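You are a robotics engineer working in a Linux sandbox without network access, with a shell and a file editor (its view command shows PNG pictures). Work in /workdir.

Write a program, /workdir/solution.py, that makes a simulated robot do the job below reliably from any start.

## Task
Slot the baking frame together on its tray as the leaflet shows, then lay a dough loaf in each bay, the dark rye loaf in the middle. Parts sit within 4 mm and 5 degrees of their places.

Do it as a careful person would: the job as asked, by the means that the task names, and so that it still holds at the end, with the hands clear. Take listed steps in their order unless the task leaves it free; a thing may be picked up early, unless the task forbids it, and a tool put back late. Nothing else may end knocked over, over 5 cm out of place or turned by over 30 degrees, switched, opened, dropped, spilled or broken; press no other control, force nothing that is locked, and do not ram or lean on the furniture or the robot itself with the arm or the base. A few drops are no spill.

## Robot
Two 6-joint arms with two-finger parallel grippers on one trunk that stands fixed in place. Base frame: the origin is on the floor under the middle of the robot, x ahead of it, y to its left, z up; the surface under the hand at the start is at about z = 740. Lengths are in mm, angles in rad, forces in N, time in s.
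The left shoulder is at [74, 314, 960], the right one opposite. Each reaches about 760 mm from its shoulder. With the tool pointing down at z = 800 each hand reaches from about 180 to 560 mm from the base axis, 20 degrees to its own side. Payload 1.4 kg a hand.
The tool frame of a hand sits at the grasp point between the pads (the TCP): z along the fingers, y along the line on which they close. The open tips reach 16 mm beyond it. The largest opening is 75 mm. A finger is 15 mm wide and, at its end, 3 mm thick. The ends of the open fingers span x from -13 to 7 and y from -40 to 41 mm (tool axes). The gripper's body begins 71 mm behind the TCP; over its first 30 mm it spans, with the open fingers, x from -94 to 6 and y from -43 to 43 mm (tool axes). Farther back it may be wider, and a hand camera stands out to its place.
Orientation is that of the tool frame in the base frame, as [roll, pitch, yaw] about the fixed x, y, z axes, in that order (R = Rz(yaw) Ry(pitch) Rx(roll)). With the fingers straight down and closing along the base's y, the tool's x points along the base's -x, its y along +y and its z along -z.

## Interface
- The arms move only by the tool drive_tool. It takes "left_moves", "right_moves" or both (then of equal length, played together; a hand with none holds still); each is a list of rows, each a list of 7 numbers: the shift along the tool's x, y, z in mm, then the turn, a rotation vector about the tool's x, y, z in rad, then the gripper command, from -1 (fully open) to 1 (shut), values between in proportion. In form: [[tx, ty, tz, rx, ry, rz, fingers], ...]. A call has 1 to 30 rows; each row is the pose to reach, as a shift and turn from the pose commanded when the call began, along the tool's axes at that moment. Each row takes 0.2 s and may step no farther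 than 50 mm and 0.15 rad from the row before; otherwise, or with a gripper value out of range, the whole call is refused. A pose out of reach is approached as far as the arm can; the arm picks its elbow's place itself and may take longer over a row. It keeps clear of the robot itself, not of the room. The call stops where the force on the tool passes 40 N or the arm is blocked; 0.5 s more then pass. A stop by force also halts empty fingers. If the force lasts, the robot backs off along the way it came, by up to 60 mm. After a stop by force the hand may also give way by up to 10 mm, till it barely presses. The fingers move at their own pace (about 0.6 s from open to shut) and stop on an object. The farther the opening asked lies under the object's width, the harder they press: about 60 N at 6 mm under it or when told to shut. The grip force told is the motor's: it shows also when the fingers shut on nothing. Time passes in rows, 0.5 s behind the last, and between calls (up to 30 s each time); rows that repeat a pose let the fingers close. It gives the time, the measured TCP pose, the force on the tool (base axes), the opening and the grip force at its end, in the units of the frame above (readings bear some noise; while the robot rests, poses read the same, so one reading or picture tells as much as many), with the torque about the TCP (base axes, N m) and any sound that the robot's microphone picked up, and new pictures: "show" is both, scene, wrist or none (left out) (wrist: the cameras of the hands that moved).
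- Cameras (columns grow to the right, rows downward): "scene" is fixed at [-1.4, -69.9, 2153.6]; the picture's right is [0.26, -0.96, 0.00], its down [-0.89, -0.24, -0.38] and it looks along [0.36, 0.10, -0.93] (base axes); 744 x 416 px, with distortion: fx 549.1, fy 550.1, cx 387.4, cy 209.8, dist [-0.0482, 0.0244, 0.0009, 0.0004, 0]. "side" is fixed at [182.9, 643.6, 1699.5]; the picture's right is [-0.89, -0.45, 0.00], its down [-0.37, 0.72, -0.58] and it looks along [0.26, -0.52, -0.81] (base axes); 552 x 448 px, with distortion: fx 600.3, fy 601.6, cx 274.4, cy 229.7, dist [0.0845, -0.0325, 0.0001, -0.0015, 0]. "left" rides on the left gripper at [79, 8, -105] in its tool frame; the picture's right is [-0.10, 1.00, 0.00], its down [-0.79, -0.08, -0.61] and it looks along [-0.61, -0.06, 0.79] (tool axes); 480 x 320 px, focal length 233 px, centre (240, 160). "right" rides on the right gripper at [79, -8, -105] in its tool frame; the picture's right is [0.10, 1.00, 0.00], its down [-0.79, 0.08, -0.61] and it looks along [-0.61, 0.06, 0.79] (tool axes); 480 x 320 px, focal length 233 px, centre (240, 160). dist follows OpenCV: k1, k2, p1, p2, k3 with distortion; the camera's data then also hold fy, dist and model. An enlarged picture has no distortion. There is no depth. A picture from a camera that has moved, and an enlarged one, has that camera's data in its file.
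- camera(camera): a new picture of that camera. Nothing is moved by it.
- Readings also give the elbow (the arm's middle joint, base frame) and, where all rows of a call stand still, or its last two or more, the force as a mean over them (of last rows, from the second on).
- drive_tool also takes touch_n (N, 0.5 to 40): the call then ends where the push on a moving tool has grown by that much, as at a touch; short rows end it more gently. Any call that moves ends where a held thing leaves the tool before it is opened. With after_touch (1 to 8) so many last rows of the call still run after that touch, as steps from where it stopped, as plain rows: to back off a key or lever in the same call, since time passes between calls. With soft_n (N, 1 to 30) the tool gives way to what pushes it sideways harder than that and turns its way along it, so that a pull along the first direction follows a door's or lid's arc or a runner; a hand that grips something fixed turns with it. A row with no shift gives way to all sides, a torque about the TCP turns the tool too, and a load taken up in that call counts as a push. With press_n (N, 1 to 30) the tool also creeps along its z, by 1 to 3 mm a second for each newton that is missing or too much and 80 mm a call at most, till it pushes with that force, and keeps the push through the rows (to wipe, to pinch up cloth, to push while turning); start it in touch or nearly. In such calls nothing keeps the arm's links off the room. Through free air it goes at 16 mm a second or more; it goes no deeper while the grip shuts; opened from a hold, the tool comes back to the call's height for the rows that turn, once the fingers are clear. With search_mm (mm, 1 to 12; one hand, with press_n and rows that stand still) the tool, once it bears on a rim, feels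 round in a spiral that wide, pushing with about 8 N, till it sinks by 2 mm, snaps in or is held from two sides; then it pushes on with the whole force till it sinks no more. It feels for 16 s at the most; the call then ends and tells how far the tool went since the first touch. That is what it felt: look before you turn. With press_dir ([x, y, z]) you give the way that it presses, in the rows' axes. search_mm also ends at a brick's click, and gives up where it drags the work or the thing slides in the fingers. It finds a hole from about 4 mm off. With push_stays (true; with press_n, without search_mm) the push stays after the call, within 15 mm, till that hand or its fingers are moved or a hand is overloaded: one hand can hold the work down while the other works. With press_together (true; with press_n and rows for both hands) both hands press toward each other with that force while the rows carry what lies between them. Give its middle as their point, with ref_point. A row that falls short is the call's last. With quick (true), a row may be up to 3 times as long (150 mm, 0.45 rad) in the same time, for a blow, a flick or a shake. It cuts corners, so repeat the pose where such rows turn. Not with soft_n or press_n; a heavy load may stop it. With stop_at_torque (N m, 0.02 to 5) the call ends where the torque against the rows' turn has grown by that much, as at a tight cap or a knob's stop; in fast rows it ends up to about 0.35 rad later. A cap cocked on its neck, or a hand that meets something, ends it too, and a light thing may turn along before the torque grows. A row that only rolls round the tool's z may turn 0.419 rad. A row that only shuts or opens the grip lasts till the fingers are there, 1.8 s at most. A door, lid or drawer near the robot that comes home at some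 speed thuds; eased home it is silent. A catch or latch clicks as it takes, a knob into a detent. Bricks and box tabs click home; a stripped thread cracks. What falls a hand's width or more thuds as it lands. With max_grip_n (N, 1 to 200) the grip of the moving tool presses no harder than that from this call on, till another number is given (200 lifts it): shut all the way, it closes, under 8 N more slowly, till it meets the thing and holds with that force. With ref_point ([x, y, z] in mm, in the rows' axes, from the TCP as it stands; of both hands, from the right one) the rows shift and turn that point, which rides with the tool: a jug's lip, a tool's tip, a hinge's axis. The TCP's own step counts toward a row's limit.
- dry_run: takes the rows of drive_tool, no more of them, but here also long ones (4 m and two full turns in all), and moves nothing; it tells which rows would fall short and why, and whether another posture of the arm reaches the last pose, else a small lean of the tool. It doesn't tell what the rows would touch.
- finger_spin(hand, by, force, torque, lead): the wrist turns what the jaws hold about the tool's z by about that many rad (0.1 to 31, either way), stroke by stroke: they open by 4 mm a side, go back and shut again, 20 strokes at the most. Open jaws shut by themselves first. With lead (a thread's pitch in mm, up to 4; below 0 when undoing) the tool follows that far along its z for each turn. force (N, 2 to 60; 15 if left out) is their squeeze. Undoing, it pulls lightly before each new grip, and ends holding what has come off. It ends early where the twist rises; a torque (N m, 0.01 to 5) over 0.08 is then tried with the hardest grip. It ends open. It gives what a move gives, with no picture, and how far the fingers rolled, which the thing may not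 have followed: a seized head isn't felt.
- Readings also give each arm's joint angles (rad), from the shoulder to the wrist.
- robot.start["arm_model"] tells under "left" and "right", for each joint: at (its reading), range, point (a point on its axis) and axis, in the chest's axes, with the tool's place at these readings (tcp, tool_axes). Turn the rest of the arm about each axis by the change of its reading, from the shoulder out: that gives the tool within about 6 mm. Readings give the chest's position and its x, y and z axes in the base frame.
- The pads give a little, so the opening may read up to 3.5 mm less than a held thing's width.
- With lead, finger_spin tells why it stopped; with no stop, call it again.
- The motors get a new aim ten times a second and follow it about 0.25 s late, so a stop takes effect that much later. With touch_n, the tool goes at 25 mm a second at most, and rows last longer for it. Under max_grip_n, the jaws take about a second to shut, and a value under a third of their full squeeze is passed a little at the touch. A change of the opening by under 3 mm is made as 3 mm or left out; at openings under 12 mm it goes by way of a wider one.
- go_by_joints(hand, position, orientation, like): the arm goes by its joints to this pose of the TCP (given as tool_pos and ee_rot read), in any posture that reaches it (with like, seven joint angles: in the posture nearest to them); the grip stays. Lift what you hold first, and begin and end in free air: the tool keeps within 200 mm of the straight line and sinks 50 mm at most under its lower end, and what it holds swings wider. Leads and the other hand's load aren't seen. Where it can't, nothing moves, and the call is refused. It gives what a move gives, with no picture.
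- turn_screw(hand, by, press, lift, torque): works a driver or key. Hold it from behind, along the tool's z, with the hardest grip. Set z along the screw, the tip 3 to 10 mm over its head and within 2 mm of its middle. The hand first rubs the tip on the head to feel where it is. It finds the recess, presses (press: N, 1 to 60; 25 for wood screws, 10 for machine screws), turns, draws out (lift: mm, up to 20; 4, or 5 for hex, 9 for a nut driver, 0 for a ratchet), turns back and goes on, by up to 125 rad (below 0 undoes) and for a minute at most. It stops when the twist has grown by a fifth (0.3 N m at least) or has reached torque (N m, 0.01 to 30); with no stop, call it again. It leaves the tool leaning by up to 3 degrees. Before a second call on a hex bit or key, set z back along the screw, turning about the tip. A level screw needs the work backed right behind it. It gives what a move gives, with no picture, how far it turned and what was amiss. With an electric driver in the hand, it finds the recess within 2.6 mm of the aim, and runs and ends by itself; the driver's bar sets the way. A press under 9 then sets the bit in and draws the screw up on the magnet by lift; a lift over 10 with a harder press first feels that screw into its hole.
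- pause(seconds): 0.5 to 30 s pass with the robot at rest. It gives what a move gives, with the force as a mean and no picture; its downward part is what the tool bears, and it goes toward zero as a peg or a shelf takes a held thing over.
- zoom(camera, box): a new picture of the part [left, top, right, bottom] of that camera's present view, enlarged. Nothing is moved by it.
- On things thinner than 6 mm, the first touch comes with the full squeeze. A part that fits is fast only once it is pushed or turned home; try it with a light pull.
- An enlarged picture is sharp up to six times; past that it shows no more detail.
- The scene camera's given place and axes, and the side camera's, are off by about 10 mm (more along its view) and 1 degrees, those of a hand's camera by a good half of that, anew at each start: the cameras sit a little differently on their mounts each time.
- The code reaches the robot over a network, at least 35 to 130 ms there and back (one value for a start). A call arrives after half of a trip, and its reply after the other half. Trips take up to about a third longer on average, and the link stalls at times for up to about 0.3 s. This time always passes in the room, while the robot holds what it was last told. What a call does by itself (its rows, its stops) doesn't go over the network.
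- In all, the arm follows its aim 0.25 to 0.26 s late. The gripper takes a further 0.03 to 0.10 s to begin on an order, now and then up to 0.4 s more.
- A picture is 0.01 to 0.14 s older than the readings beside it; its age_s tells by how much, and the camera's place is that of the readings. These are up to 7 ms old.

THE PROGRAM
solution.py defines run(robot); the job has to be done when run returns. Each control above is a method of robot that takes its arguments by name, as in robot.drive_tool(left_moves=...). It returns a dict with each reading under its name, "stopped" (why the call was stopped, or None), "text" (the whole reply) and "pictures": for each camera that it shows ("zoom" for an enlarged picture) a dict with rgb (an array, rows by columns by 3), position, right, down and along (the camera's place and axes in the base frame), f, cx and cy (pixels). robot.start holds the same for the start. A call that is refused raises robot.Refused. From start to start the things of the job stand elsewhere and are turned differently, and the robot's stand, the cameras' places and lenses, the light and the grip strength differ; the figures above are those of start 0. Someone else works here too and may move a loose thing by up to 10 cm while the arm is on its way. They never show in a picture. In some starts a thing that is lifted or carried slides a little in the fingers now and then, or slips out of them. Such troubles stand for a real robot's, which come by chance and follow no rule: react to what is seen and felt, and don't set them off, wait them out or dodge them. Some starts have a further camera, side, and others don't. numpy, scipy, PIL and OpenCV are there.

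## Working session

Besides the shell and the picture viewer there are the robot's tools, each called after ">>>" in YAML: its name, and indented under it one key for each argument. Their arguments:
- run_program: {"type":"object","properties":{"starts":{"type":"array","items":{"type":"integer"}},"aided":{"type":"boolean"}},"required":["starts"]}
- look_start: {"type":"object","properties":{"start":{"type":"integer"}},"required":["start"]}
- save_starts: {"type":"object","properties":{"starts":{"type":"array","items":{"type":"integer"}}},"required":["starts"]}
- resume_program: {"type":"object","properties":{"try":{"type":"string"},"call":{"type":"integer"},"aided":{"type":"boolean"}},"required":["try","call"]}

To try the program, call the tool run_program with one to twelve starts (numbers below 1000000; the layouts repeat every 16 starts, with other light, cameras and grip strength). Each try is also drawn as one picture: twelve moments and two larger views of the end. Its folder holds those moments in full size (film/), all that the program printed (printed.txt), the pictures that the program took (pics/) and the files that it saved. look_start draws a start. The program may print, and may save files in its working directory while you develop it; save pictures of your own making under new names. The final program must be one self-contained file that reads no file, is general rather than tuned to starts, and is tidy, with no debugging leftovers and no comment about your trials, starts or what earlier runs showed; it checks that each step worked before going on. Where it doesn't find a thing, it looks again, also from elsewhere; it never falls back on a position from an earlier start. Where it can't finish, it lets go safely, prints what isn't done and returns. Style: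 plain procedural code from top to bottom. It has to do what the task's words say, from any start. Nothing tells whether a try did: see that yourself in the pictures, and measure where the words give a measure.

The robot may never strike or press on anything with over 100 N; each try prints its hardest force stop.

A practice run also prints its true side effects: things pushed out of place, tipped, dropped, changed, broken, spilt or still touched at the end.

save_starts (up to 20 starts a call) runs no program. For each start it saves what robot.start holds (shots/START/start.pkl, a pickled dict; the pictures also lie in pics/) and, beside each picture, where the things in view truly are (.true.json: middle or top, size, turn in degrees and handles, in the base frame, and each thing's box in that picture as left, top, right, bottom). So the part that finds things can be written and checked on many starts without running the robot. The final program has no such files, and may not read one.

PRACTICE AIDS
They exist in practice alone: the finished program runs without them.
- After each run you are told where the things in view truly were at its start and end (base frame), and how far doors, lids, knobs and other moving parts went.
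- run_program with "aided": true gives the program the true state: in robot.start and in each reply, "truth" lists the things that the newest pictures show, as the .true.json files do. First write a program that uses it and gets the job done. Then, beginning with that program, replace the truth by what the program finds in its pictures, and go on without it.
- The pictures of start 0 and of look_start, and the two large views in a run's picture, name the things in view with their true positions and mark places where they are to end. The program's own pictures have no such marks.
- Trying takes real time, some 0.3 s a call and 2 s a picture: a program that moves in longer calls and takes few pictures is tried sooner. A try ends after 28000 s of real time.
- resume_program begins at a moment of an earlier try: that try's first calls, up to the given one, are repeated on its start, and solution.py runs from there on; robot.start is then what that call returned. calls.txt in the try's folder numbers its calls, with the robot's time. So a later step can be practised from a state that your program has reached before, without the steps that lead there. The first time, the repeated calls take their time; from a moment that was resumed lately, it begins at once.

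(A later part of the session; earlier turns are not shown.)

```bash
cd /workdir && cat dev/p1.py dev/p3.py
```

```text
"""Slots the baking frame together on its tray and lays a loaf in each bay.

Edge models of the tray, the boards, the loaves and the fingers are fitted to the pictures. That tells
where the things are, where each hand truly is, and how a part lies in the fingers. Units: mm and rad.
"""
import itertools

import cv2
import numpy as np
from scipy.spatial import Delaunay, KDTree
from scipy.spatial.transform import Rotation

SIDE = {"left": 1, "right": -1}
DEG = np.pi / 180
UP = np.array([0.0, 0.0, 1.0])
TABLE = 740.0
WORK_MIDDLE = np.array([440.0, 0.0, TABLE])
TRAY_SIZE = (334.0, 197.0, 16.0)
TRAY_FLOOR = 4.0
LOAF_SIZE = (98.3, 52.4, 37.8)
PLANK_SIZE = (280.0, 170.0, 12.0)
THICK, HEIGHT = 12.0, 55.0
FRAME_TOP = TABLE + TRAY_FLOOR + HEIGHT
LENGTH = {"long": 312.0, "cross": 175.0}
SLOTS = {"long": (-132.0, -44.0, 44.0, 132.0), "cross": (-63.5, 63.5)}
SLOT_WIDTH, SLOT_DEPTH, LEAD_WIDTH, LEAD_DEPTH = 13.0, 28.0, 2.5, 5.0
LOAVES = ("rye", "white")
WEIGHT = {"long": 1.15, "cross": 0.65, "rye": 1.2, "white": 1.2}
OPEN = 75.0


# ---------------------------------------------------------------- frames

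def turn(vector):
    return cv2.Rodrigues(np.asarray(vector, float))[0]


def turn_vector(R):
    return Rotation.from_matrix(R).as_rotvec()


def frame(place=(0, 0, 0), R=np.eye(3)):
    T = np.eye(4)
    T[:3, :3], T[:3, 3] = R, place
    return T


def upright(x, y, z, yaw):
    return frame((x, y, z), turn(UP * yaw))


def inverse(T):
    return frame(-T[:3, :3].T @ T[:3, 3], T[:3, :3].T)


def apply(T, points):
    return np.asarray(points, float) @ T[:3, :3].T + T[:3, 3]


def nudge(T, step):
    """T after a shift and a turn along its own axes."""
    return T @ frame(step[:3], turn(step[3:]))


def step_between(A, B):
    D = inverse(A) @ B
    return np.r_[D[:3, 3], turn_vector(D[:3, :3])]


def yaw_of(T):
    return np.arctan2(T[1, 0], T[0, 0])


def unit(v):
    return v / np.maximum(np.linalg.norm(v, axis=-1, keepdims=True), 1e-9)


def spread(shift, angle):
    """Covariance of a pose from its deviations in mm and degrees, one for all axes or one each."""
    return np.diag(np.r_[np.ones(3) * shift, np.ones(3) * angle * DEG] ** 2)


def node(T, cov, parent=None, **more):
    """A pose that pictures can correct: a thing, a camera or a hand. T is relative to the parent."""
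    return dict(T=T, cov=cov, parent=parent, **more)


def lineage(n):
    return [] if n is None else [n] + lineage(n["parent"])


def placed(n):
    return n["T"] if n["parent"] is None else placed(n["parent"]) @ n["T"]


# ---------------------------------------------------------------- shapes

def box(xs, ys, zs):
    return np.array(list(itertools.product(xs, ys, zs)), float)


def faces_of(blocks):
    """The six outward planes (normal, offset) of each eight-cornered block."""
    blocks = np.asarray(blocks, float).reshape(-1, 8, 3)
    quads = blocks[:, [[0, 1, 3, 2], [4, 5, 7, 6], [0, 1, 5, 4], [2, 3, 7, 6], [0, 2, 6, 4], [1, 3, 7, 5]]]
    normals = unit(np.cross(quads[:, :, 2] - quads[:, :, 0], quads[:, :, 3] - quads[:, :, 1]))
    normals *= np.sign(np.sum(normals * (quads.mean(2) - blocks.mean(1)[:, None]), 2))[..., None]
    return normals, np.einsum("bfk,bck->bfc", normals, blocks).max(2)


def edge_samples(edges, spacing=3.0):
    """Rows of (point, direction, the normals of both faces) along the edges (start, end, normal, normal)."""
    rows = []
    for a, b, first, second in np.array(edges, float):
        count = max(1, round(np.linalg.norm(b - a) / spacing) - 1)
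        rows += [(a + (b - a) * (k + 1) / (count + 1), unit(b - a), first, second) for k in range(count)]
    return np.array(rows)


def board_shape(kind):
    """A standing board along x, with its origin under its middle; a cross board has its slots below."""
    half, w, t = LENGTH[kind] / 2, SLOT_WIDTH / 2, THICK / 2
    outline = [(half, 0), (-half, 0), (-half, HEIGHT)]
    for x in SLOTS[kind]:
        flank = [(w + LEAD_WIDTH, HEIGHT), (w, HEIGHT - LEAD_DEPTH), (w, HEIGHT - SLOT_DEPTH)]
        outline += [(x - a, z) for a, z in flank] + [(x + a, z) for a, z in flank[::-1]]
    outline = np.array([(x, 0, z) for x, z in outline + [(half, HEIGHT)]], float)
    cuts = [-half] + [x + s * w for x in SLOTS[kind] for s in (-1, 1)] + [half]
    blocks = np.array([box((-half, half), (-t, t), (0, HEIGHT - SLOT_DEPTH))]
                      + [box(xs, (-t, t), (HEIGHT - SLOT_DEPTH, HEIGHT)) for xs in zip(cuts[::2], cuts[1::2])])
    if kind == "cross":
        outline, blocks = outline[::-1] * (1, 1, -1) + UP * HEIGHT, blocks * (1, 1, -1) + UP * HEIGHT
    side = np.array([0.0, 1.0, 0.0])
    following = np.roll(outline, -1, 0)
    normals = unit(np.cross(following - outline, side))
    edges = []
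    for a, b, normal, before in zip(outline, following, normals, np.roll(normals, 1, 0)):
        edges += [(a + s * t * side, b + s * t * side, normal, s * side) for s in (-1, 1)]
        if before @ (b - a) < 0:
            edges.append((a - t * side, a + t * side, normal, before))
    return dict(edges=edge_samples(edges), blocks=blocks, colour="wood", size=np.array([2 * half, THICK, HEIGHT]))


def tray_shape():
    a, b, h = TRAY_SIZE[0] / 2, TRAY_SIZE[1] / 2, TRAY_SIZE[2]
    arc = np.linspace(0, np.pi / 2, 4)
    hull = [(sx * (a - 8 + r * np.cos(t)), sy * (b - 8 + r * np.sin(t)), z) for sx in (-1, 1) for sy in (-1, 1)
            for t in arc for r, z in ((0.5, 0), (4.2, 1), (7, 3.8), (8, 7.5), (8, h - 1.5), (7, h))]
    blocks = [box((3 - a, a - 3), (3 - b, b - 3), (2, TRAY_FLOOR - 1))]
    for s in (-1, 1):
        blocks += [box((s * (a - 4), s * (a - 2)), (4 - b, b - 4), (3, h)),
                   box((4 - a, a - 4), (s * (b - 4), s * (b - 2)), (3, h))]
    return dict(hull=np.array(hull), blocks=np.array(blocks), colour="dark", size=np.array(TRAY_SIZE), trust=0.4, rough=0.7)


def plank_shape():
    """The floured board on and round which the loaves wait."""
    a, b, h = PLANK_SIZE
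    hull = box((-a / 2, a / 2), (-b / 2, b / 2), (0, h))
    return dict(hull=hull, blocks=np.zeros((0, 8, 3)), colour="plank", size=np.array(PLANK_SIZE), rough=3)


def loaf_shape(colour, p=2.5, q=2.3, belly=14.8):
    """A rounded loaf along x, with its origin under its middle; it is widest at the height of its belly."""
    around, up = np.meshgrid(np.arange(48) * np.pi / 24, np.linspace(-1.4, 1.4, 21))
    rays = np.stack([np.cos(around) * np.cos(up), np.sin(around) * np.cos(up), np.sin(up)], -1).reshape(-1, 3)
    x, y, z = abs(rays.T)
    x, y, z = rays.T / ((x ** p + y ** p) ** (q / p) + z ** q) ** (1 / q)
    length, width, height = LOAF_SIZE
    hull = np.stack([x * length / 2, y * width / 2, np.maximum(belly + z * np.where(z > 0, height - belly, 20), 0)], 1)
    core = box((-34, 34), (-17, 17), (7, 29))
    return dict(hull=hull, blocks=core[None], colour=colour, size=np.array(LOAF_SIZE), trust=0.35, rough=1.3)


def outline_samples(line, eye, spacing=3.0):
    """Edge samples along a line that shows as an outline from the eye, with the thing on its left."""
    travel = np.r_[0, np.cumsum(np.linalg.norm(np.cross(np.diff(line, axis=0), unit(eye - line[1:])), axis=1))]
    stops = np.arange(spacing / 2, travel[-1] - 1, spacing)
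    points, before, after = (np.stack([np.interp(stops + d, travel, c) for c in line.T], 1) for d in (0, -1, 1))
    sight = unit(eye - points)
    outward = unit(np.cross(after - before, sight))
    return np.stack([points, np.cross(sight, outward), unit(outward + sight), unit(outward - sight)], 1)


def hull_outline(hull, eye):
    back = unit(eye - np.clip(eye, hull.min(0), hull.max(0)) + 1e-6)
    right = np.linalg.svd(back[None])[2][1]
    flat = (hull - eye) @ np.array([right, np.cross(back, right)]).T / np.maximum((eye - hull) @ back, 1)[:, None]
    rim = cv2.convexHull((1000 * flat).astype(np.float32), returnPoints=False)[:, 0]
    return outline_samples(hull[np.r_[rim, rim[0]]], eye)


def finger_shape(side, camera_side):
    """The finger on one side of the tool's y, in the tool's axes from its pad. The camera's side carries a rack."""
    line = [(-43, 0.2, -36.1), (-8.3, 0.1, 15), (4.6, 0, 15.7), (5.7, 2.5, 15.4), (5.7, 7.4, -11.7), (6, 13.7, -27.3),
            (6.2, 23, -50)]
    if side == camera_side:
        line += [(3.8, 24.6, -57.3), (3.6, 24.9, -68.8), (-7.8, 25.4, -68.5)]
    else:
        line += [(7.1, 24.7, -61.8), (-13.9, 24.3, -62.1)]
    edges = outline_samples((np.array(line) * (1, side, 1))[::-side], np.array([79.0, -30.0 * side, -105.0]), 2.0)
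    return dict(edges=edges, blocks=np.zeros((0, 8, 3)), colour="dark")


def gripper_blocks(width):
    """Nine blocks that enclose the fingers and the palm, and one for the motor, in the tool's axes."""
    sections = [(16, -8, 2.5), (-12, -27, 7.5), (-27, -37, 14), (-50, -55, 23), (-71, -92, 26)]
    fingers = [[(6 if front else back, side * (width / 2 + thick * outer), z)
                for front in (0, 1) for outer in (0, 1) for z, back, thick in pair]
               for side in (-1, 1) for pair in zip(sections, sections[1:])]
    return np.array(fingers + [box((-94, 7), (-48, 48), (-101, -63)), box((-80, -8), (-36, 36), (-200, -101))])


SHAPES = {"long": board_shape("long"), "cross": board_shape("cross"), "tray": tray_shape(), "plank": plank_shape(),
          "white": loaf_shape("white"), "rye": loaf_shape("rye")}
HAND_CAMERA = box((62, 98), (-24, 24), (-124, -88))


# ---------------------------------------------------------------- arm kinematics

JOINTS = [0, 1, 3, 4, 5, 6]
SQUARE = np.array([0, 0, 1, 1, 1, 0]) * np.pi / 2
AXES = np.eye(3)[[2, 1, 1, 1, 0, 2]]
TOOL_DOWN = np.diag([-1.0, 1.0, -1.0])

# How the joints trail their command at the usual load (N m), and how that grows with each N m beyond it.
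USUAL_LOAD = np.array([0.0, 9.8, 4.6, 0.4, 0.07, 0.0])
DEAD_BAND = np.array([5.5, 24.0, 13.0, 10.0, 11.0, 9.5]) * 1e-3
BAND_GROWTH = np.array([0.0, 3.8, 1.0, 5.0, 15.0, 0.0]) * 1e-3
SAG = np.array([0.0, -2.5, -3.5, 0.0, 0.0, 0.0]) * 1e-3
SAG_GROWTH = np.array([0.0, -2.1, -1.2, 0.0, 0.0, 0.0]) * 1e-3
STIFFNESS = np.array([80.0, 80.0, 80.0, 10.0, 10.0, 10.0])
STEP_SCATTER = np.array([1.0, 3.5, 4.0, 1.6, 1.6, 2.0]) * 1e-3


def about(axis, point, angle):
    R = turn(axis * angle)
    return frame(point - R @ point, R)


def arm_geometry(start, hand):
    """The arm in its square posture (upper arm up, forearm ahead, tool down), from which its angles are counted."""
    model = start["arm_model"][hand]
    T, points, signs = np.eye(4), [], []
    for j, square, usual in zip(JOINTS, SQUARE, AXES):
        axis, point = unit(np.array(model["axis"][j], float)), np.array(model["point"][j], float)
        points.append(apply(T, point))
        signs.append(np.sign(usual @ T[:3, :3] @ axis))
        T = T @ about(axis, point, square - model["at"][j])
    points, signs = np.array(points), np.array(signs)
    limits = np.sort((np.array(model["range"])[JOINTS] - SQUARE[:, None]) * signs[:, None], 1)
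    chest = frame(start["chest position"], Rotation.from_matrix(np.array(start["chest axes"]).T).as_matrix())
    return dict(hand=hand, points=points, signs=signs, limits=limits, chest=chest,
                square_tool=frame(apply(T, model["tcp"]), TOOL_DOWN))


def links(arm, angles):
    """The tool's pose, and a point and the direction of each joint's axis."""
    T, points, axes = arm["chest"], [], []
    for axis, point, angle in zip(AXES, arm["points"], angles):
        points.append(apply(T, point))
        axes.append(T[:3, :3] @ axis)
        T = T @ about(axis, point, angle)
    return T @ arm["square_tool"], np.array(points), np.array(axes)


def joint_rates(T, points, axes):
    """How the tool shifts and turns, in its own axes, with a turn about each axis."""
    return np.vstack([(np.cross(axes, T[:3, 3] - points) @ T[:3, :3]).T, (axes @ T[:3, :3]).T])


def levers(at, points, axes):
    """The torque about each joint, in N m, of one newton that hangs at that point."""
    return np.sum(np.cross(UP, at - points) * axes, 1) / 1000


def joint_loads(T, points, axes):
    """The torque of the arm's own weight about each joint, in N m."""
    weights = [(1, 10, points[1:3].mean(0)), (2, 10, points[2:4].mean(0)), (3, 4, points[4]),
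               (5, 9, apply(T, (-35, 0, -110)))]
    return sum(weight * levers(at, points, axes) * (np.arange(6) <= link) for link, weight, at in weights)


def solve_angles(arm, poses):
    """Joint angles for one or many tool poses, and the room left to a joint's limit or a stretched elbow."""
    T = inverse(arm["chest"]) @ poses
    base, shoulder, elbow, wrist, swivel, roll = arm["points"]
    centre = apply(inverse(arm["square_tool"]), (roll[0], roll[1], swivel[2]))
    W = T[..., :3, :3] @ centre + T[..., :3, 3] - base
    swing = np.arctan2(W[..., 1], W[..., 0])
    ahead = np.stack([np.cos(swing), np.sin(swing), 0 * swing], -1)
    aside = np.cross(UP, ahead)
    x, y, z = (T[..., :3, k] for k in range(3))
    pitch = np.arctan2(-np.sum(z * ahead, -1), -z[..., 2])
    sway = np.arcsin(np.clip(np.sum(z * aside, -1), -1, 1))
    spin = np.arctan2(-np.sum(x * aside, -1), np.sum(y * aside, -1))
    drop = wrist[2] - swivel[2]
    out = np.hypot(W[..., 0], W[..., 1]) + drop * np.sin(pitch) - (shoulder - base)[0]
    high = W[..., 2] + drop * np.cos(pitch) - (shoulder - base)[2]
    upper, fore = np.linalg.norm(elbow - shoulder), np.linalg.norm(wrist - elbow)
    stretch = (out ** 2 + high ** 2 - upper ** 2 - fore ** 2) / (2 * upper * fore)
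    bend = np.arccos(np.clip(stretch, -1, 1))
    lift = np.arctan2(out, high) - np.arctan2(fore * np.sin(bend), upper + fore * np.cos(bend))
    fold = bend - np.arctan2(*(wrist - elbow)[[0, 2]])
    angles = np.stack([swing, lift, fold, pitch - lift - fold, sway, spin], -1)
    room = np.minimum(angles - arm["limits"][:, 0], arm["limits"][:, 1] - angles).min(-1)
    return angles, np.minimum(room, 0.5 * (bend - 0.3) - np.maximum(stretch - 1, 0))


def read_angles(arm, reply):
    """The joint readings, refined by the finer reading of the tool's place."""
    angles = (np.array(reply[arm["hand"] + "_joint angles"])[JOINTS] - SQUARE) * arm["signs"]
    T, points, axes = links(arm, angles)
    J = np.cross(axes, T[:3, 3] - points).T
    return angles + J.T @ np.linalg.solve(J @ J.T + 150.0 ** 2 * np.eye(3), reply[arm["hand"] + "_tool_pos"] - T[:3, 3])


# ---------------------------------------------------------------- where the hand truly is

# The arm's errors: its stand (shift, turn), the tool (shift, turn), joint offsets, give under load, backlash.
ERROR_SPREAD = np.r_[[12, 12, 6], [0.012] * 3, [1] * 3, [0.004] * 3, [0.02] * 6, [0.001] * 3, [0.015] * 3, 0.0015]
TOOL_ERROR = slice(6, 12)


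def error_rates(arm, angles):
    """The tool's pose as read at these angles, and how each of the arm's errors shifts and turns it."""
    T, points, axes = links(arm, angles)
    J = joint_rates(T, points, axes)
    stand = np.hstack([np.eye(6)[:, :3] @ T[:3, :3].T, joint_rates(T, np.tile(WORK_MIDDLE, (3, 1)), np.eye(3))])
    return T, np.hstack([stand, np.eye(6), J, J * joint_loads(T, points, axes), J @ arm["way"][:, None]])


def true_pose(arm, angles):
    T, rates = error_rates(arm, angles)
    return nudge(T, rates @ arm["error"])


def angles_for(arm, pose):
    """The joint readings at which the tool truly has this pose, and the room left to the arm's limits."""
    angles, room = solve_angles(arm, pose)
    for _ in range(3):
        angles, room = solve_angles(arm, pose @ inverse(nudge(np.eye(4), error_rates(arm, angles)[1] @ arm["error"])))
    return angles, room


def expect_tool(arm):
    """Sets the tool's node to what the readings and the errors learnt so far tell."""
    rates = error_rates(arm, arm["angles"])[1]
    arm["tool"].update(T=true_pose(arm, arm["angles"]), cov=rates @ arm["error_cov"] @ rates.T + spread(0.25, 0.06))


def learn_errors(arm, seen_cov):
    """Takes the tool's node, as the pictures corrected it, into the arm's errors."""
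    rates = error_rates(arm, arm["angles"])[1]
    gain = arm["error_cov"] @ rates.T @ np.linalg.inv(arm["tool"]["cov"])
    arm["error"] = arm["error"] + gain @ step_between(true_pose(arm, arm["angles"]), arm["tool"]["T"])
    arm["error_cov"] = arm["error_cov"] + gain @ (seen_cov - arm["tool"]["cov"]) @ gain.T


def make_arm(start, hand):
    arm = arm_geometry(start, hand)
    angles, picture = read_angles(arm, start), start["pictures"][hand]
    tool = node(links(arm, angles)[0], None)
    camera = node(inverse(tool["T"]) @ camera_pose(picture), spread((4, 4, 8), 0.35), tool, gains=colour_cast([picture]))
    arm.update(angles=angles, command=angles, anchored=False, way=np.zeros(6), band=DEAD_BAND, sag=SAG, opening=OPEN,
               width=start[hand + "_grip_width"], error=0 * ERROR_SPREAD, error_cov=np.diag(ERROR_SPREAD ** 2),
               tool=tool, camera=camera, held=None, failed=[])
    return arm


def foot(arm):
    """A point on the upright axis about which the arm swings."""
    return apply(arm["chest"], arm["points"][0]) + arm["error"][:3]


def beam(arm):
    """The robot's own beam, on which the arms stand."""
    place = frame(arm["error"][:3]) @ arm["chest"] @ frame((40, 0, -163))
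    return node(place, None, shape=dict(size=np.array([240.0, 860.0, 60.0])))


def arm_blocks(arm):
    """Blocks that enclose the gripper, its camera and the arm's links."""
    blocks = list(apply(arm["tool"]["T"], np.vstack([gripper_blocks(arm["width"]), [HAND_CAMERA]])))
    _, points, axes = links(arm, arm["angles"])
    points = points + arm["error"][:3]
    rod = apply(arm["tool"]["T"], [(80, 0, -115), (-20, 0, -140)])
    for a, b, r in ((*points[0:2], 40), (*points[1:3], 45), (*points[2:4], 55), (*points[3:5], 45), (*rod, 10)):
        along = unit(b - a)
        across = unit(np.cross(along, axes[1] + 0.01))
        blocks.append(a + box((-r, np.linalg.norm(b - a) + r), (-r, r), (-r, r)) @ [along, across, np.cross(along, across)])
    return blocks
```

```bash
cd /workdir && cat dev/p4.py dev/p6.py
```

```text
# ---------------------------------------------------------------- arm motion

def raised(T, height):
    return frame(UP * height) @ T


def backed(tool, height):
    """The tool drawn back along its fingers till it is that much higher."""
    return tool @ frame(UP * height / min(tool[2, 2], -0.5))


def tool_pose(x, y, z, heading, tilt=0.0, lean=0.0):
    """The tool pointing down, its camera behind; tilt swings the tips ahead, lean to the left."""
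    return frame((x, y, z), turn(UP * heading) @ turn((lean, 0, 0)) @ turn((0, -tilt, 0)) @ TOOL_DOWN)


def take_readings(arm, reply):
    angles = read_angles(arm, reply)
    arm["error_cov"][TOOL_ERROR, TOOL_ERROR] += spread(0.4, 0.08) * min(1, 0.1 + 3 * abs(angles - arm["angles"]).max())
    arm["way"] = np.where(abs(angles - arm["angles"]) > 0.002, np.sign(angles - arm["angles"]), arm["way"])
    arm.update(angles=angles, width=reply[arm["hand"] + "_grip_width"])
    expect_tool(arm)
    NOTE(arm, reply)  #DEV


def anchor(world, arm):
    """Commands the pose that the arm has, so that the rows which follow start from a known command."""
    T = links(arm, arm["angles"])[0]
    try:
        reply = world["robot"].go_by_joints(hand=arm["hand"], position=T[:3, 3].tolist(),
                                            orientation=Rotation.from_matrix(T[:3, :3]).as_euler("xyz").tolist(),
                                            like=np.insert(arm["angles"] * arm["signs"] + SQUARE, 2, 0).tolist())
    except world["robot"].Refused:
        return
    arm.update(command=arm["angles"], anchored=True)
    take_readings(arm, reply)


def drive(world, arm, moves, **options):
    """One call of drive_tool. Tells whether it ran to its end; if not, both arms forget their commands."""
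    reply = world["robot"].drive_tool(**{arm["hand"] + "_moves": moves}, **options)
    take_readings(arm, reply)
    if reply["stopped"]: SAY("STOPPED " + reply["stopped"][:75])  #DEV
    if "out of reach" in reply["text"]: SAY("SHORT " + reply["text"].split("out of reach")[1][36:].split("\n")[0])  #DEV
    trailing = abs(arm["command"] - arm["angles"]).max()
    if not reply["stopped"] and "out of reach" not in reply["text"] and trailing < 0.12:
        return True
    for halted in world["arms"]:
        take_readings(halted, reply)
        halted.update(command=halted["angles"], anchored=False)
    return False


def send(world, arm, commands):
    """Drives through a list of joint commands. Tells whether the arm went through all of them."""
    rows = [arm["command"]]
    for command in commands:
        step = step_between(links(arm, rows[-1])[0], links(arm, command)[0])
        count = 1 + int(max(np.linalg.norm(step[:3]) / 40, np.linalg.norm(step[3:]) / 0.12))
        rows += list(np.linspace(rows[-1], command, count + 1)[1:])
    fingers = float(1 - 2 * arm["opening"] / OPEN)
    for first in range(1, len(rows), 30):
        origin, batch = links(arm, arm["command"])[0], rows[first:first + 30]
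        arm["command"] = batch[-1]
        if not drive(world, arm, [[*step_between(origin, links(arm, c)[0]).tolist(), fingers] for c in batch]):
            return False
    return True


def lead(arm, angles, way):
    """The command that brings the joints, turning that way, to these angles against friction and weight."""
    T, points, axes = links(arm, angles)
    extra = abs(joint_loads(T, points, axes)) - USUAL_LOAD
    command = angles + arm["sag"] + SAG_GROWTH * extra + way * (arm["band"] + BAND_GROWTH * extra)
    if arm["held"]:
        command -= WEIGHT[arm["held"]["kind"]] * levers(apply(T, key_points(arm).mean(0)), points, axes) / STIFFNESS
    return np.clip(command, arm["limits"][:, 0] + 0.005, arm["limits"][:, 1] - 0.005)


def follow(world, arm, path, free=True):
    """Goes through a list of joint angles. Where the way is free, it learns how far the joints trail."""
    first = last = arm["angles"]
    way, commands = np.zeros(6), []
    for angles in path:
        way = np.where(abs(angles - last) > 1e-4, np.sign(angles - last), way)
        if not commands:
            commands.append(lead(arm, last, 0.8 * way))
        commands.append(lead(arm, angles, way))
        last = angles
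    done = send(world, arm, commands + commands[-1:] * 2)
    if done and free and abs(last - arm["angles"]).max() < 0.025:
        short = np.clip(last - arm["angles"], -0.01, 0.01)
        short *= np.where(abs(arm["angles"] - first) < 0.002, 0.5, 0.25)
        arm["band"] = np.clip(arm["band"] + short * way, 0.4 * DEAD_BAND, 1.8 * DEAD_BAND)
        arm["sag"] = np.clip(arm["sag"] + short * abs(way), SAG - DEAD_BAND, SAG + DEAD_BAND)
    return done


def eased(length, pace):
    """Shares of a way of that length, row by row, with a gentle start and end."""
    t = np.linspace(0, 1, 2 + int(1.5 * length / pace))[1:]
    return t * t * (3 - 2 * t)


def nearest_angles(arm, pose):
    """Like angles_for, but a pose at the limit of the arm's reach is moved toward the shoulder or away from it."""
    angles, room = angles_for(arm, pose)
    if room > 0.04:
        return angles, room
    outward = unit((pose[:3, 3] - foot(arm)) * (1, 1, 0))
    read = pose @ inverse(true_pose(arm, angles)) @ links(arm, angles)[0]
    angles, rooms = solve_angles(arm, np.array([frame(d * outward) for d in sorted(range(-50, 51), key=abs)]) @ read)
    best = np.minimum(rooms, 0.04).argmax()
    return angles[best], rooms[best]


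def slide(world, arm, pose, pace=12, free=True):
    """Moves the tool to the pose in a straight line."""
    start = true_pose(arm, arm["angles"])
    step = step_between(start, pose)
    length = max(np.linalg.norm(step[:3]), 250 * np.linalg.norm(step[3:]))
    path = [nearest_angles(arm, nudge(start, share * step))[0] for share in eased(length, pace)]
    return follow(world, arm, path, free)


def key_points(arm, scale=1.0):
    """In the tool's axes, the corners of what it holds, scaled about its middle, or else of its fingertips."""
    if not arm["held"]:
        return box((-20, 7), (-arm["opening"] / 2, arm["opening"] / 2), (-10, 16))
    points = corners(arm["held"], arm["held"]["T"])
    return points.mean(0) + scale * (points - points.mean(0))


def aim_points(arm):
    """The points by which the tool is steered. A loaf's place matters more than its turn."""
    return key_points(arm, 0.5 if arm["held"] and is_loaf(arm["held"]) else 1.0)


def miss(arm, pose, upward=0.3):
    """How far the aim points are from where this pose has them; upward is the weight of their height."""
    points = aim_points(arm)
    return np.linalg.norm((apply(pose, points) - apply(arm["tool"]["T"], points)) * (1, 1, upward), axis=1).max()


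def settle(world, arm, pose, within, upward=0.3, tries=7, free=True):
    """Nudges joints until the readings put the tool at the pose. The big joints move in jerks, so they are spared.

    Tells whether it is near the pose; from farther off it doesn't try, as something must be in the way.
    """
    choices = np.array(list(itertools.product((0, 1), repeat=6)))[1:]
    for attempt in range(tries):
        expect_tool(arm)
        if not within * (1 + 0.12 * attempt) < miss(arm, pose, upward) < 10:
            break
        T, points, axes = links(arm, arm["angles"])
        keys = aim_points(arm)
        rates = (np.cross(axes, apply(T, keys)[:, None] - points) * (1, 1, upward)).swapaxes(1, 2).reshape(-1, 6)
        wanted = ((apply(pose, keys) - apply(arm["tool"]["T"], keys)) * (1, 1, upward)).ravel()
        steps = np.array([np.linalg.solve(A.T @ A + 900 * np.eye(6), A.T @ wanted) for A in rates * choices[:, None]])
        costs = np.sum((steps @ rates.T - wanted) ** 2, 1) + choices @ np.sum((rates * STEP_SCATTER) ** 2, 0)
        if not follow(world, arm, [arm["angles"] + steps[costs.argmin()]], free):
            return False
    return miss(arm, pose, upward) < 10


def work_top(world):
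    return max([FRAME_TOP] + [corners(t)[:, 2].max() for t in world["things"] if not t["parent"]])


def hand_points(arm, pose):
    """The corners of the hand and its load."""
    return apply(pose, np.vstack([key_points(arm), gripper_blocks(arm["width"]).reshape(-1, 3), HAND_CAMERA]))


def over_beam(arm, pose):
    """How far the hand's points lie behind the beam's front, within its ends and under its top."""
    x, y, z = apply(inverse(beam(arm)["T"]), hand_points(arm, pose)).T
    front, end, top = corners(beam(arm), np.eye(4)).max(0)
    return front - x, end - abs(y), top - z


def keep_clear(world, arm, pose):
    """The pose, moved so that the hand and its load pass over the work and round the arm's foot and the beam."""
    pose = raised(pose, max(0, work_top(world) + (48 if arm["held"] else 28) - hand_points(arm, pose)[:, 2].min()))
    outward = unit((pose[:3, 3] - foot(arm)) * (1, 1, 0))
    ahead, aside = np.array([outward, np.cross(UP, outward)]) @ (hand_points(arm, pose) - foot(arm)).T
    pose = frame(outward * max(0, ((95 - ahead) * ramp(abs(aside), 110, 50)).max())) @ pose
    behind, within, under = over_beam(arm, pose)
    push = (behind + 22) * ramp(within, -45, -20) * ramp(under, -55, -30)
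    return frame((max(0, push.max()), 0, 0)) @ pose


def rise(world, arm):
    """Lifts the hand and its load clear of the work, after drawing them from under the beam. Tells whether it did."""
    behind, within, under = over_beam(arm, arm["tool"]["T"])
    caught = (behind > -6) & (within > -6) & (under > 0)
    if caught.any():
        ways = [(behind[caught].max() + 14, 0, 7), (0, SIDE[arm["hand"]] * (within[caught].max() + 14), 7)]
        if not slide(world, arm, frame(min(ways, key=np.linalg.norm)) @ arm["tool"]["T"], 5, free=False) and arm["held"]:
            return False
    for _ in range(3):
        pose = keep_clear(world, arm, arm["tool"]["T"])
        if miss(arm, pose, 1) < 9:
            return True
        if not slide(world, arm, pose, free=False) and arm["held"]:
            return False
    return miss(arm, keep_clear(world, arm, arm["tool"]["T"]), 1) < 22


def travel(world, arm, pose, opening=None):
    """Rises and goes across to the pose, or to above it, with the fingers taking a new opening."""
    for _ in range(1 if arm["held"] else 3):
        if not rise(world, arm):
            return False
        if not arm["anchored"]:
            anchor(world, arm)
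        arm["opening"] = opening or arm["opening"]
        first, last = arm["angles"], nearest_angles(arm, keep_clear(world, arm, pose))[0]
        start, end = true_pose(arm, first)[:3, 3], true_pose(arm, last)[:3, 3]
        path = []
        for share in eased(max(np.linalg.norm(end - start), 250 * abs(last - first).max()), 32):
            curved = true_pose(arm, first + share * (last - first))
            straight = frame(start + share * (end - start), curved[:3, :3])
            angles, room = nearest_angles(arm, keep_clear(world, arm, straight))
            path.append(angles if room > 0 else nearest_angles(arm, keep_clear(world, arm, curved))[0])
        if follow(world, arm, path):
            return True
    return False


def set_fingers(world, arm, *openings, **options):
    """Takes the fingers through these openings with the arm at rest."""
    moves = []
    for before, opening in zip((arm["width"],) + openings, openings):
        moves += [[0.0] * 6 + [float(1 - 2 * opening / OPEN)]] * min(7, 3 + int(abs(opening - before) / 8))
    arm["opening"] = openings[-1]
    drive(world, arm, moves, **options)


def park(world, arm):
    """Takes the arm aside, out of the other arm's way and of the fixed cameras' view."""
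    side = SIDE[arm["hand"]]
    pose = tool_pose(170, side * 540, TABLE + 230, side * 40 * DEG)
    if miss(arm, pose) > 40:
        travel(world, arm, pose)


# ---------------------------------------------------------------- choosing a grip

BOARD_BITE = 15.0
LOAF_TIPS = 12.0
FINGER_WAIST = (6, 0, -17)  # up to here the fingers, open round a loaf, fit into a bay
HALF_TURN = upright(0, 0, 0, np.pi)


def gripper_points(width):
    """Points on the edges of the fingers, the palm and the camera, in the tool's axes."""
    blocks = np.vstack([gripper_blocks(width)[:9], [HAND_CAMERA]])
    return np.vstack([blocks[:, :4] * (1 - t) + blocks[:, 4:] * t for t in (0, 0.5, 1)]).reshape(-1, 3)


def board_grip(offset, tilt, lean):
    """The tool in a board's axes before and after the fingers shut; they swing the board into their own plane."""
    height = HEIGHT - BOARD_BITE
    return dict(take=tool_pose(-offset, 0, height * np.cos(lean) + 7 * abs(np.sin(lean)), 0, tilt, lean),
                held=tool_pose(-offset, 0, height, 0, tilt), opening=THICK / np.cos(lean) + 31 * abs(np.tan(lean)) + 14)


def loaf_grip(offset, tilt, lean):
    """The tool in a loaf's axes, with the fingertips just under its belly."""
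    height = LOAF_TIPS + 16 * np.cos(tilt) * np.cos(lean) + max(0, 30 * abs(np.sin(lean)) - LOAF_TIPS)
    pose = tool_pose(-offset - 12 * np.sin(tilt), (LOAF_SIZE[2] / 2 - height) * np.tan(lean), height, 0, tilt, lean)
    return dict(take=pose, held=pose, opening=60.0 if lean else 70.0)


def flat_grip(offset, tilt, lean):
    """The tool over the middle of a fallen board, with a fingertip on either of its long edges."""
    height = 16 * np.cos(tilt) + 7 * abs(np.sin(tilt)) - THICK / 2
    pose = tool_pose(-offset - 12 * np.sin(tilt), 0, height, 0, tilt, lean)
    return dict(take=pose, held=pose, opening=68.0)


def grip_table(make_grip, offsets, scale, tilts, leans):
    """The ways to take a thing, from either end, and what speaks against each. The first offset is the best."""
    grips = []
    for offset, tilt, lean in itertools.product(offsets, np.array(tilts) * DEG, np.array(leans) * DEG):
        grip = make_grip(offset, tilt, lean)
        grip["points"] = gripper_points(grip["opening"])
        grip["cost"] = ((offset - offsets[0]) / scale) ** 2 + (tilt / 0.35) ** 2 + abs(lean) / 0.07 + 8 * (abs(lean) > 0.7)
        grips += [grip, dict(grip, take=HALF_TURN @ grip["take"], held=HALF_TURN @ grip["held"])]
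    return {key: np.array([grip[key] for grip in grips]) for key in grips[0]}


TILTS, LEANS = (0, 8, 16, 24, 32, 39, 45, -8, -16, -24, -32), range(-42, 43, 6)
GRIPS = {"long": grip_table(board_grip, (0, 20, -20, 70, 105), 35, TILTS, LEANS),
         "cross": grip_table(board_grip, (20, 5, -15, -35, 40), 35, TILTS, LEANS),
         **dict.fromkeys(LOAVES, grip_table(loaf_grip, (4, 9, -3), 4, TILTS, LEANS))}
FLAT_GRIPS = {"long": grip_table(flat_grip, (-20, 20, -70, 70, 105), 60, TILTS, (0, -6, 6)),
              "cross": grip_table(flat_grip, (-36, 42, -20, 20), 60, TILTS, (0, -6, 6))}


def pick(grips, which):
    return {key: values[which] for key, values in grips.items()}


def stance(thing):
    """The pose in which a thing is taken. How far a loaf has rolled shows too little to go by it."""
    T = thing["T"]
    if not is_loaf(thing):
        return T
    return frame(middle(thing), turn(UP * yaw_of(T)) @ turn((0, -np.arcsin(T[2, 0]), 0))) @ frame(-UP * LOAF_SIZE[2] / 2)


def pose_costs(world, arm, thing, poses, points, least_room=0.07, lift=30):
    """What speaks against each tool pose: little room for the joints, there or that much higher, and things near."""
    read = frame(-arm["error"][:3]) @ poses
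    room = np.minimum(solve_angles(arm, read)[1], solve_angles(arm, raised(read, lift))[1] + 0.02)
    costs = np.where(room > least_room, 4 * ramp(room, 0.25, 0.07) ** 2, np.inf)
    which = np.flatnonzero(room > least_room)
    poses, points = poses[which], np.broadcast_to(points, (len(poses),) + points.shape[-2:])[which]
    cloud = points @ poses[:, :3, :3].swapaxes(1, 2) + poses[:, None, :3, 3]
    back = poses[:, None, :3, 2] / poses[:, None, 2:3, 2]
    gaps = [cloud[..., 2] - floor_at(world, cloud) + 7 * (points[..., 2] > 10)]
    gaps += [distance_to(beam(arm), cloud + height * back) - 18 for height in (0, 25, 50)]
    gaps += [np.linalg.norm((cloud + 30 * back - foot(arm))[..., :2], axis=-1) - 75]
    gaps += [distance_to(t, cloud) for t in others_than(world, thing)
             if t["kind"] != "tray" and distance_to(t, poses[:, :3, 3]).min(initial=999) < 160]
    gap = np.min(gaps, (0, 2), initial=99)
    costs[which] += np.where(gap > -3, 3 * (np.maximum(0, 7 - gap) / 5) ** 2, np.inf)
    return costs


def swing_cost(thing, start, goal):
    return (np.linalg.norm(step_between(start, goal)[3:]) * thing["shape"]["size"][0] / 250) ** 2


def grips_for(thing, snug):
    """A snug goal leaves the fingers just their own room, so the tool may not lean there, nor tilt far."""
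    grips = GRIPS[thing["kind"]]
    return pick(grips, (abs(grips["take"][:, 2, :2]) < (np.sin(25 * DEG), 0.01)).all(1)) if snug else grips


def ways_to_take(world, thing, start, grips):
    """For each hand, the best grips by which it can take the thing at start. Those like one that failed cost more."""
    poses, ways = start @ grips["take"], []
    for arm in world["arms"]:
        costs = grips["cost"] + pose_costs(world, arm, thing, poses, grips["points"])
        for pose in arm["failed"]:
            costs += 7 * np.exp(-np.sum(((poses - pose) / (0.35, 0.35, 0.35, 40)) ** 2, (1, 2)))
        which = np.argsort(costs)[:min(120, np.isfinite(costs).sum())]
        if len(which):
            ways.append((arm, dict(pick(grips, which), cost=costs[which])))
    return ways


def plan_move(world, thing, start, goal, snug=False, ways=None):
    """The cheapest way for one hand to take the thing at start and put it at goal; its cost is infinite without one."""
    release = gripper_points(20 if snug else thing["shape"]["size"][1] + 12)
    best = dict(cost=np.inf)
    for arm, grips in ways_to_take(world, thing, start, grips_for(thing, snug)) if ways is None else ways:
        for end in (np.eye(4), HALF_TURN):
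            costs = pose_costs(world, arm, thing, raised(goal, 3) @ end @ grips["held"], release, lift=62)
            costs += grips["cost"] + swing_cost(thing, start, goal @ end)
            if goal[2, 3] > FRAME_TOP - 5:
                costs += np.where(abs(grips["held"][:, 2, 1]) < 0.01, 12, np.inf)
            if costs.min() < best["cost"]:
                best = dict(pick(grips, costs.argmin()), arm=arm, thing=thing, end=end, cost=costs.min())
    return best


def free_spots(world, thing):
    """Poses at which the thing can be set down on the table or the plank, within the ground that is known to bear."""
    length, width, _ = thing["shape"]["size"]
    footprint = box(np.linspace(-1, 1, 15) * (length / 2 + 6), np.linspace(-1, 1, 3) * (width / 2 + 10), (8,))
    spots = np.array([upright(x, y, 0, yaw) for x, y in GRID[::12, ::12].reshape(-1, 2) for yaw in np.arange(8) * np.pi / 8])
    points = footprint @ spots[:, :3, :3].swapaxes(1, 2) + spots[:, None, :3, 3]
    floors = floor_at(world, points)
    spots[:, 2, 3] = floors.max(1)
    points[..., 2] += floors
    free = (world["ground"].find_simplex(points[..., :2]) >= 0) & (floors == floors[:, :1])
    for other in others_than(world, thing):
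        free &= distance_to(other, points) > 6
    return list(np.random.default_rng(0).permutation(spots[free.all(1)])[:400])


def crossings(world):
    """Poses at which a loaf can rest for a moment on the frame, where two of its boards cross."""
    return [place_on_tray(world, "long", 0.93 * y) @ upright(0.97 * x, 0, HEIGHT, yaw)
            for y in SLOTS["cross"] for x in SLOTS["long"] for yaw in np.arange(4) * np.pi / 4]


def plan_detour(world, things, goal, snug, further=1):
    """A move of one of the things to a spot from which it can go on to the goal with a new grip or the other hand."""
    spots = free_spots(world, things[0]) + (crossings(world) if snug else [])
    plain = grips_for(things[0], True)
    onward = [plan_move(world, things[0], spot, goal, snug, ways_to_take(world, things[0], spot, plain))["cost"]
              for spot in spots]
    best = dict(cost=np.inf)
    for thing in things:
        ways = ways_to_take(world, thing, stance(thing), grips_for(thing, False))
        least = min([grips["cost"][0] for _, grips in ways], default=np.inf)
        for k in np.argsort(onward):
            if least + onward[k] < best["cost"] - 1:
                plan = plan_move(world, thing, stance(thing), spots[k], ways=ways)
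                plan["cost"] += onward[k] + np.linalg.norm((spots[k] - thing["T"])[:3, 3]) / 150
                best = min(best, dict(plan, spot=spots[k]), key=lambda p: p["cost"])
    if best["cost"] == np.inf and further and min(onward, default=np.inf) < np.inf:
        return plan_detour(world, things, spots[np.argmin(onward)], False, further - 1)
    return best


def takeover_costs(world, taker, board, poses, givers, least_room):
    """What speaks against each plain grip on a board in the air: by the giver's pose on it, by its pose, by grip."""
    grips = grips_for(board, True)
    clouds = grips["points"] @ grips["take"][:, :3, :3].swapaxes(1, 2) + grips["take"][:, None, :3, 3]
    gaps = np.array([KDTree(apply(T, gripper_points(HEIGHT + 10))).query(clouds)[0].min(1) for T in givers])
    costs = [pose_costs(world, taker, board, T @ grips["take"], grips["points"], least_room, 70) for T in poses]
    return np.where(gaps > 25, 8 * ramp(gaps, 50, 25), np.inf)[:, None] + costs + grips["cost"]


def plan_handover(world, board):
    """How one hand can take a fallen board and hold it up aslant, so that the other can take it by its upper edge."""
    face = -np.sign(board["T"][2, 1])
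    lying = frame(UP * HEIGHT / 2, turn((face * np.pi / 2, 0, 0)))
    flat = FLAT_GRIPS[board["kind"]]
    flat = dict(flat, take=lying @ flat["take"], held=lying @ flat["held"])
    aslant = np.array([upright(x, y, work_top(world) + 60, yaw) @ frame(R=turn((-face * np.pi / 4, 0, 0)))
                       for x, y, yaw in box((340, 400, 460), (0, -90, 90), np.arange(16) * np.pi / 8)])
    best = dict(cost=np.inf)
    for giver, grips in ways_to_take(world, board, board["T"], flat):
        taker, grips = next(arm for arm in world["arms"] if arm is not giver), pick(grips, slice(20))
        poses = aslant[aslant[:, 1, 2] * SIDE[taker["hand"]] > 0.4]
        costs = np.sort(takeover_costs(world, taker, board, poses, grips["held"], 0.15))[..., :3].mean(2)
        for row, held, points, cost in zip(costs, grips["held"], grips["points"], grips["cost"]):
            row += cost + pose_costs(world, giver, board, poses @ held, points, 0.12, 70)
        if costs.min() < best["cost"]:
            how, where = np.unravel_index(costs.argmin(), costs.shape)
            best = dict(pick(grips, how), arm=giver, taker=taker, thing=board, pose=poses[where], cost=costs.min())
    return best
```

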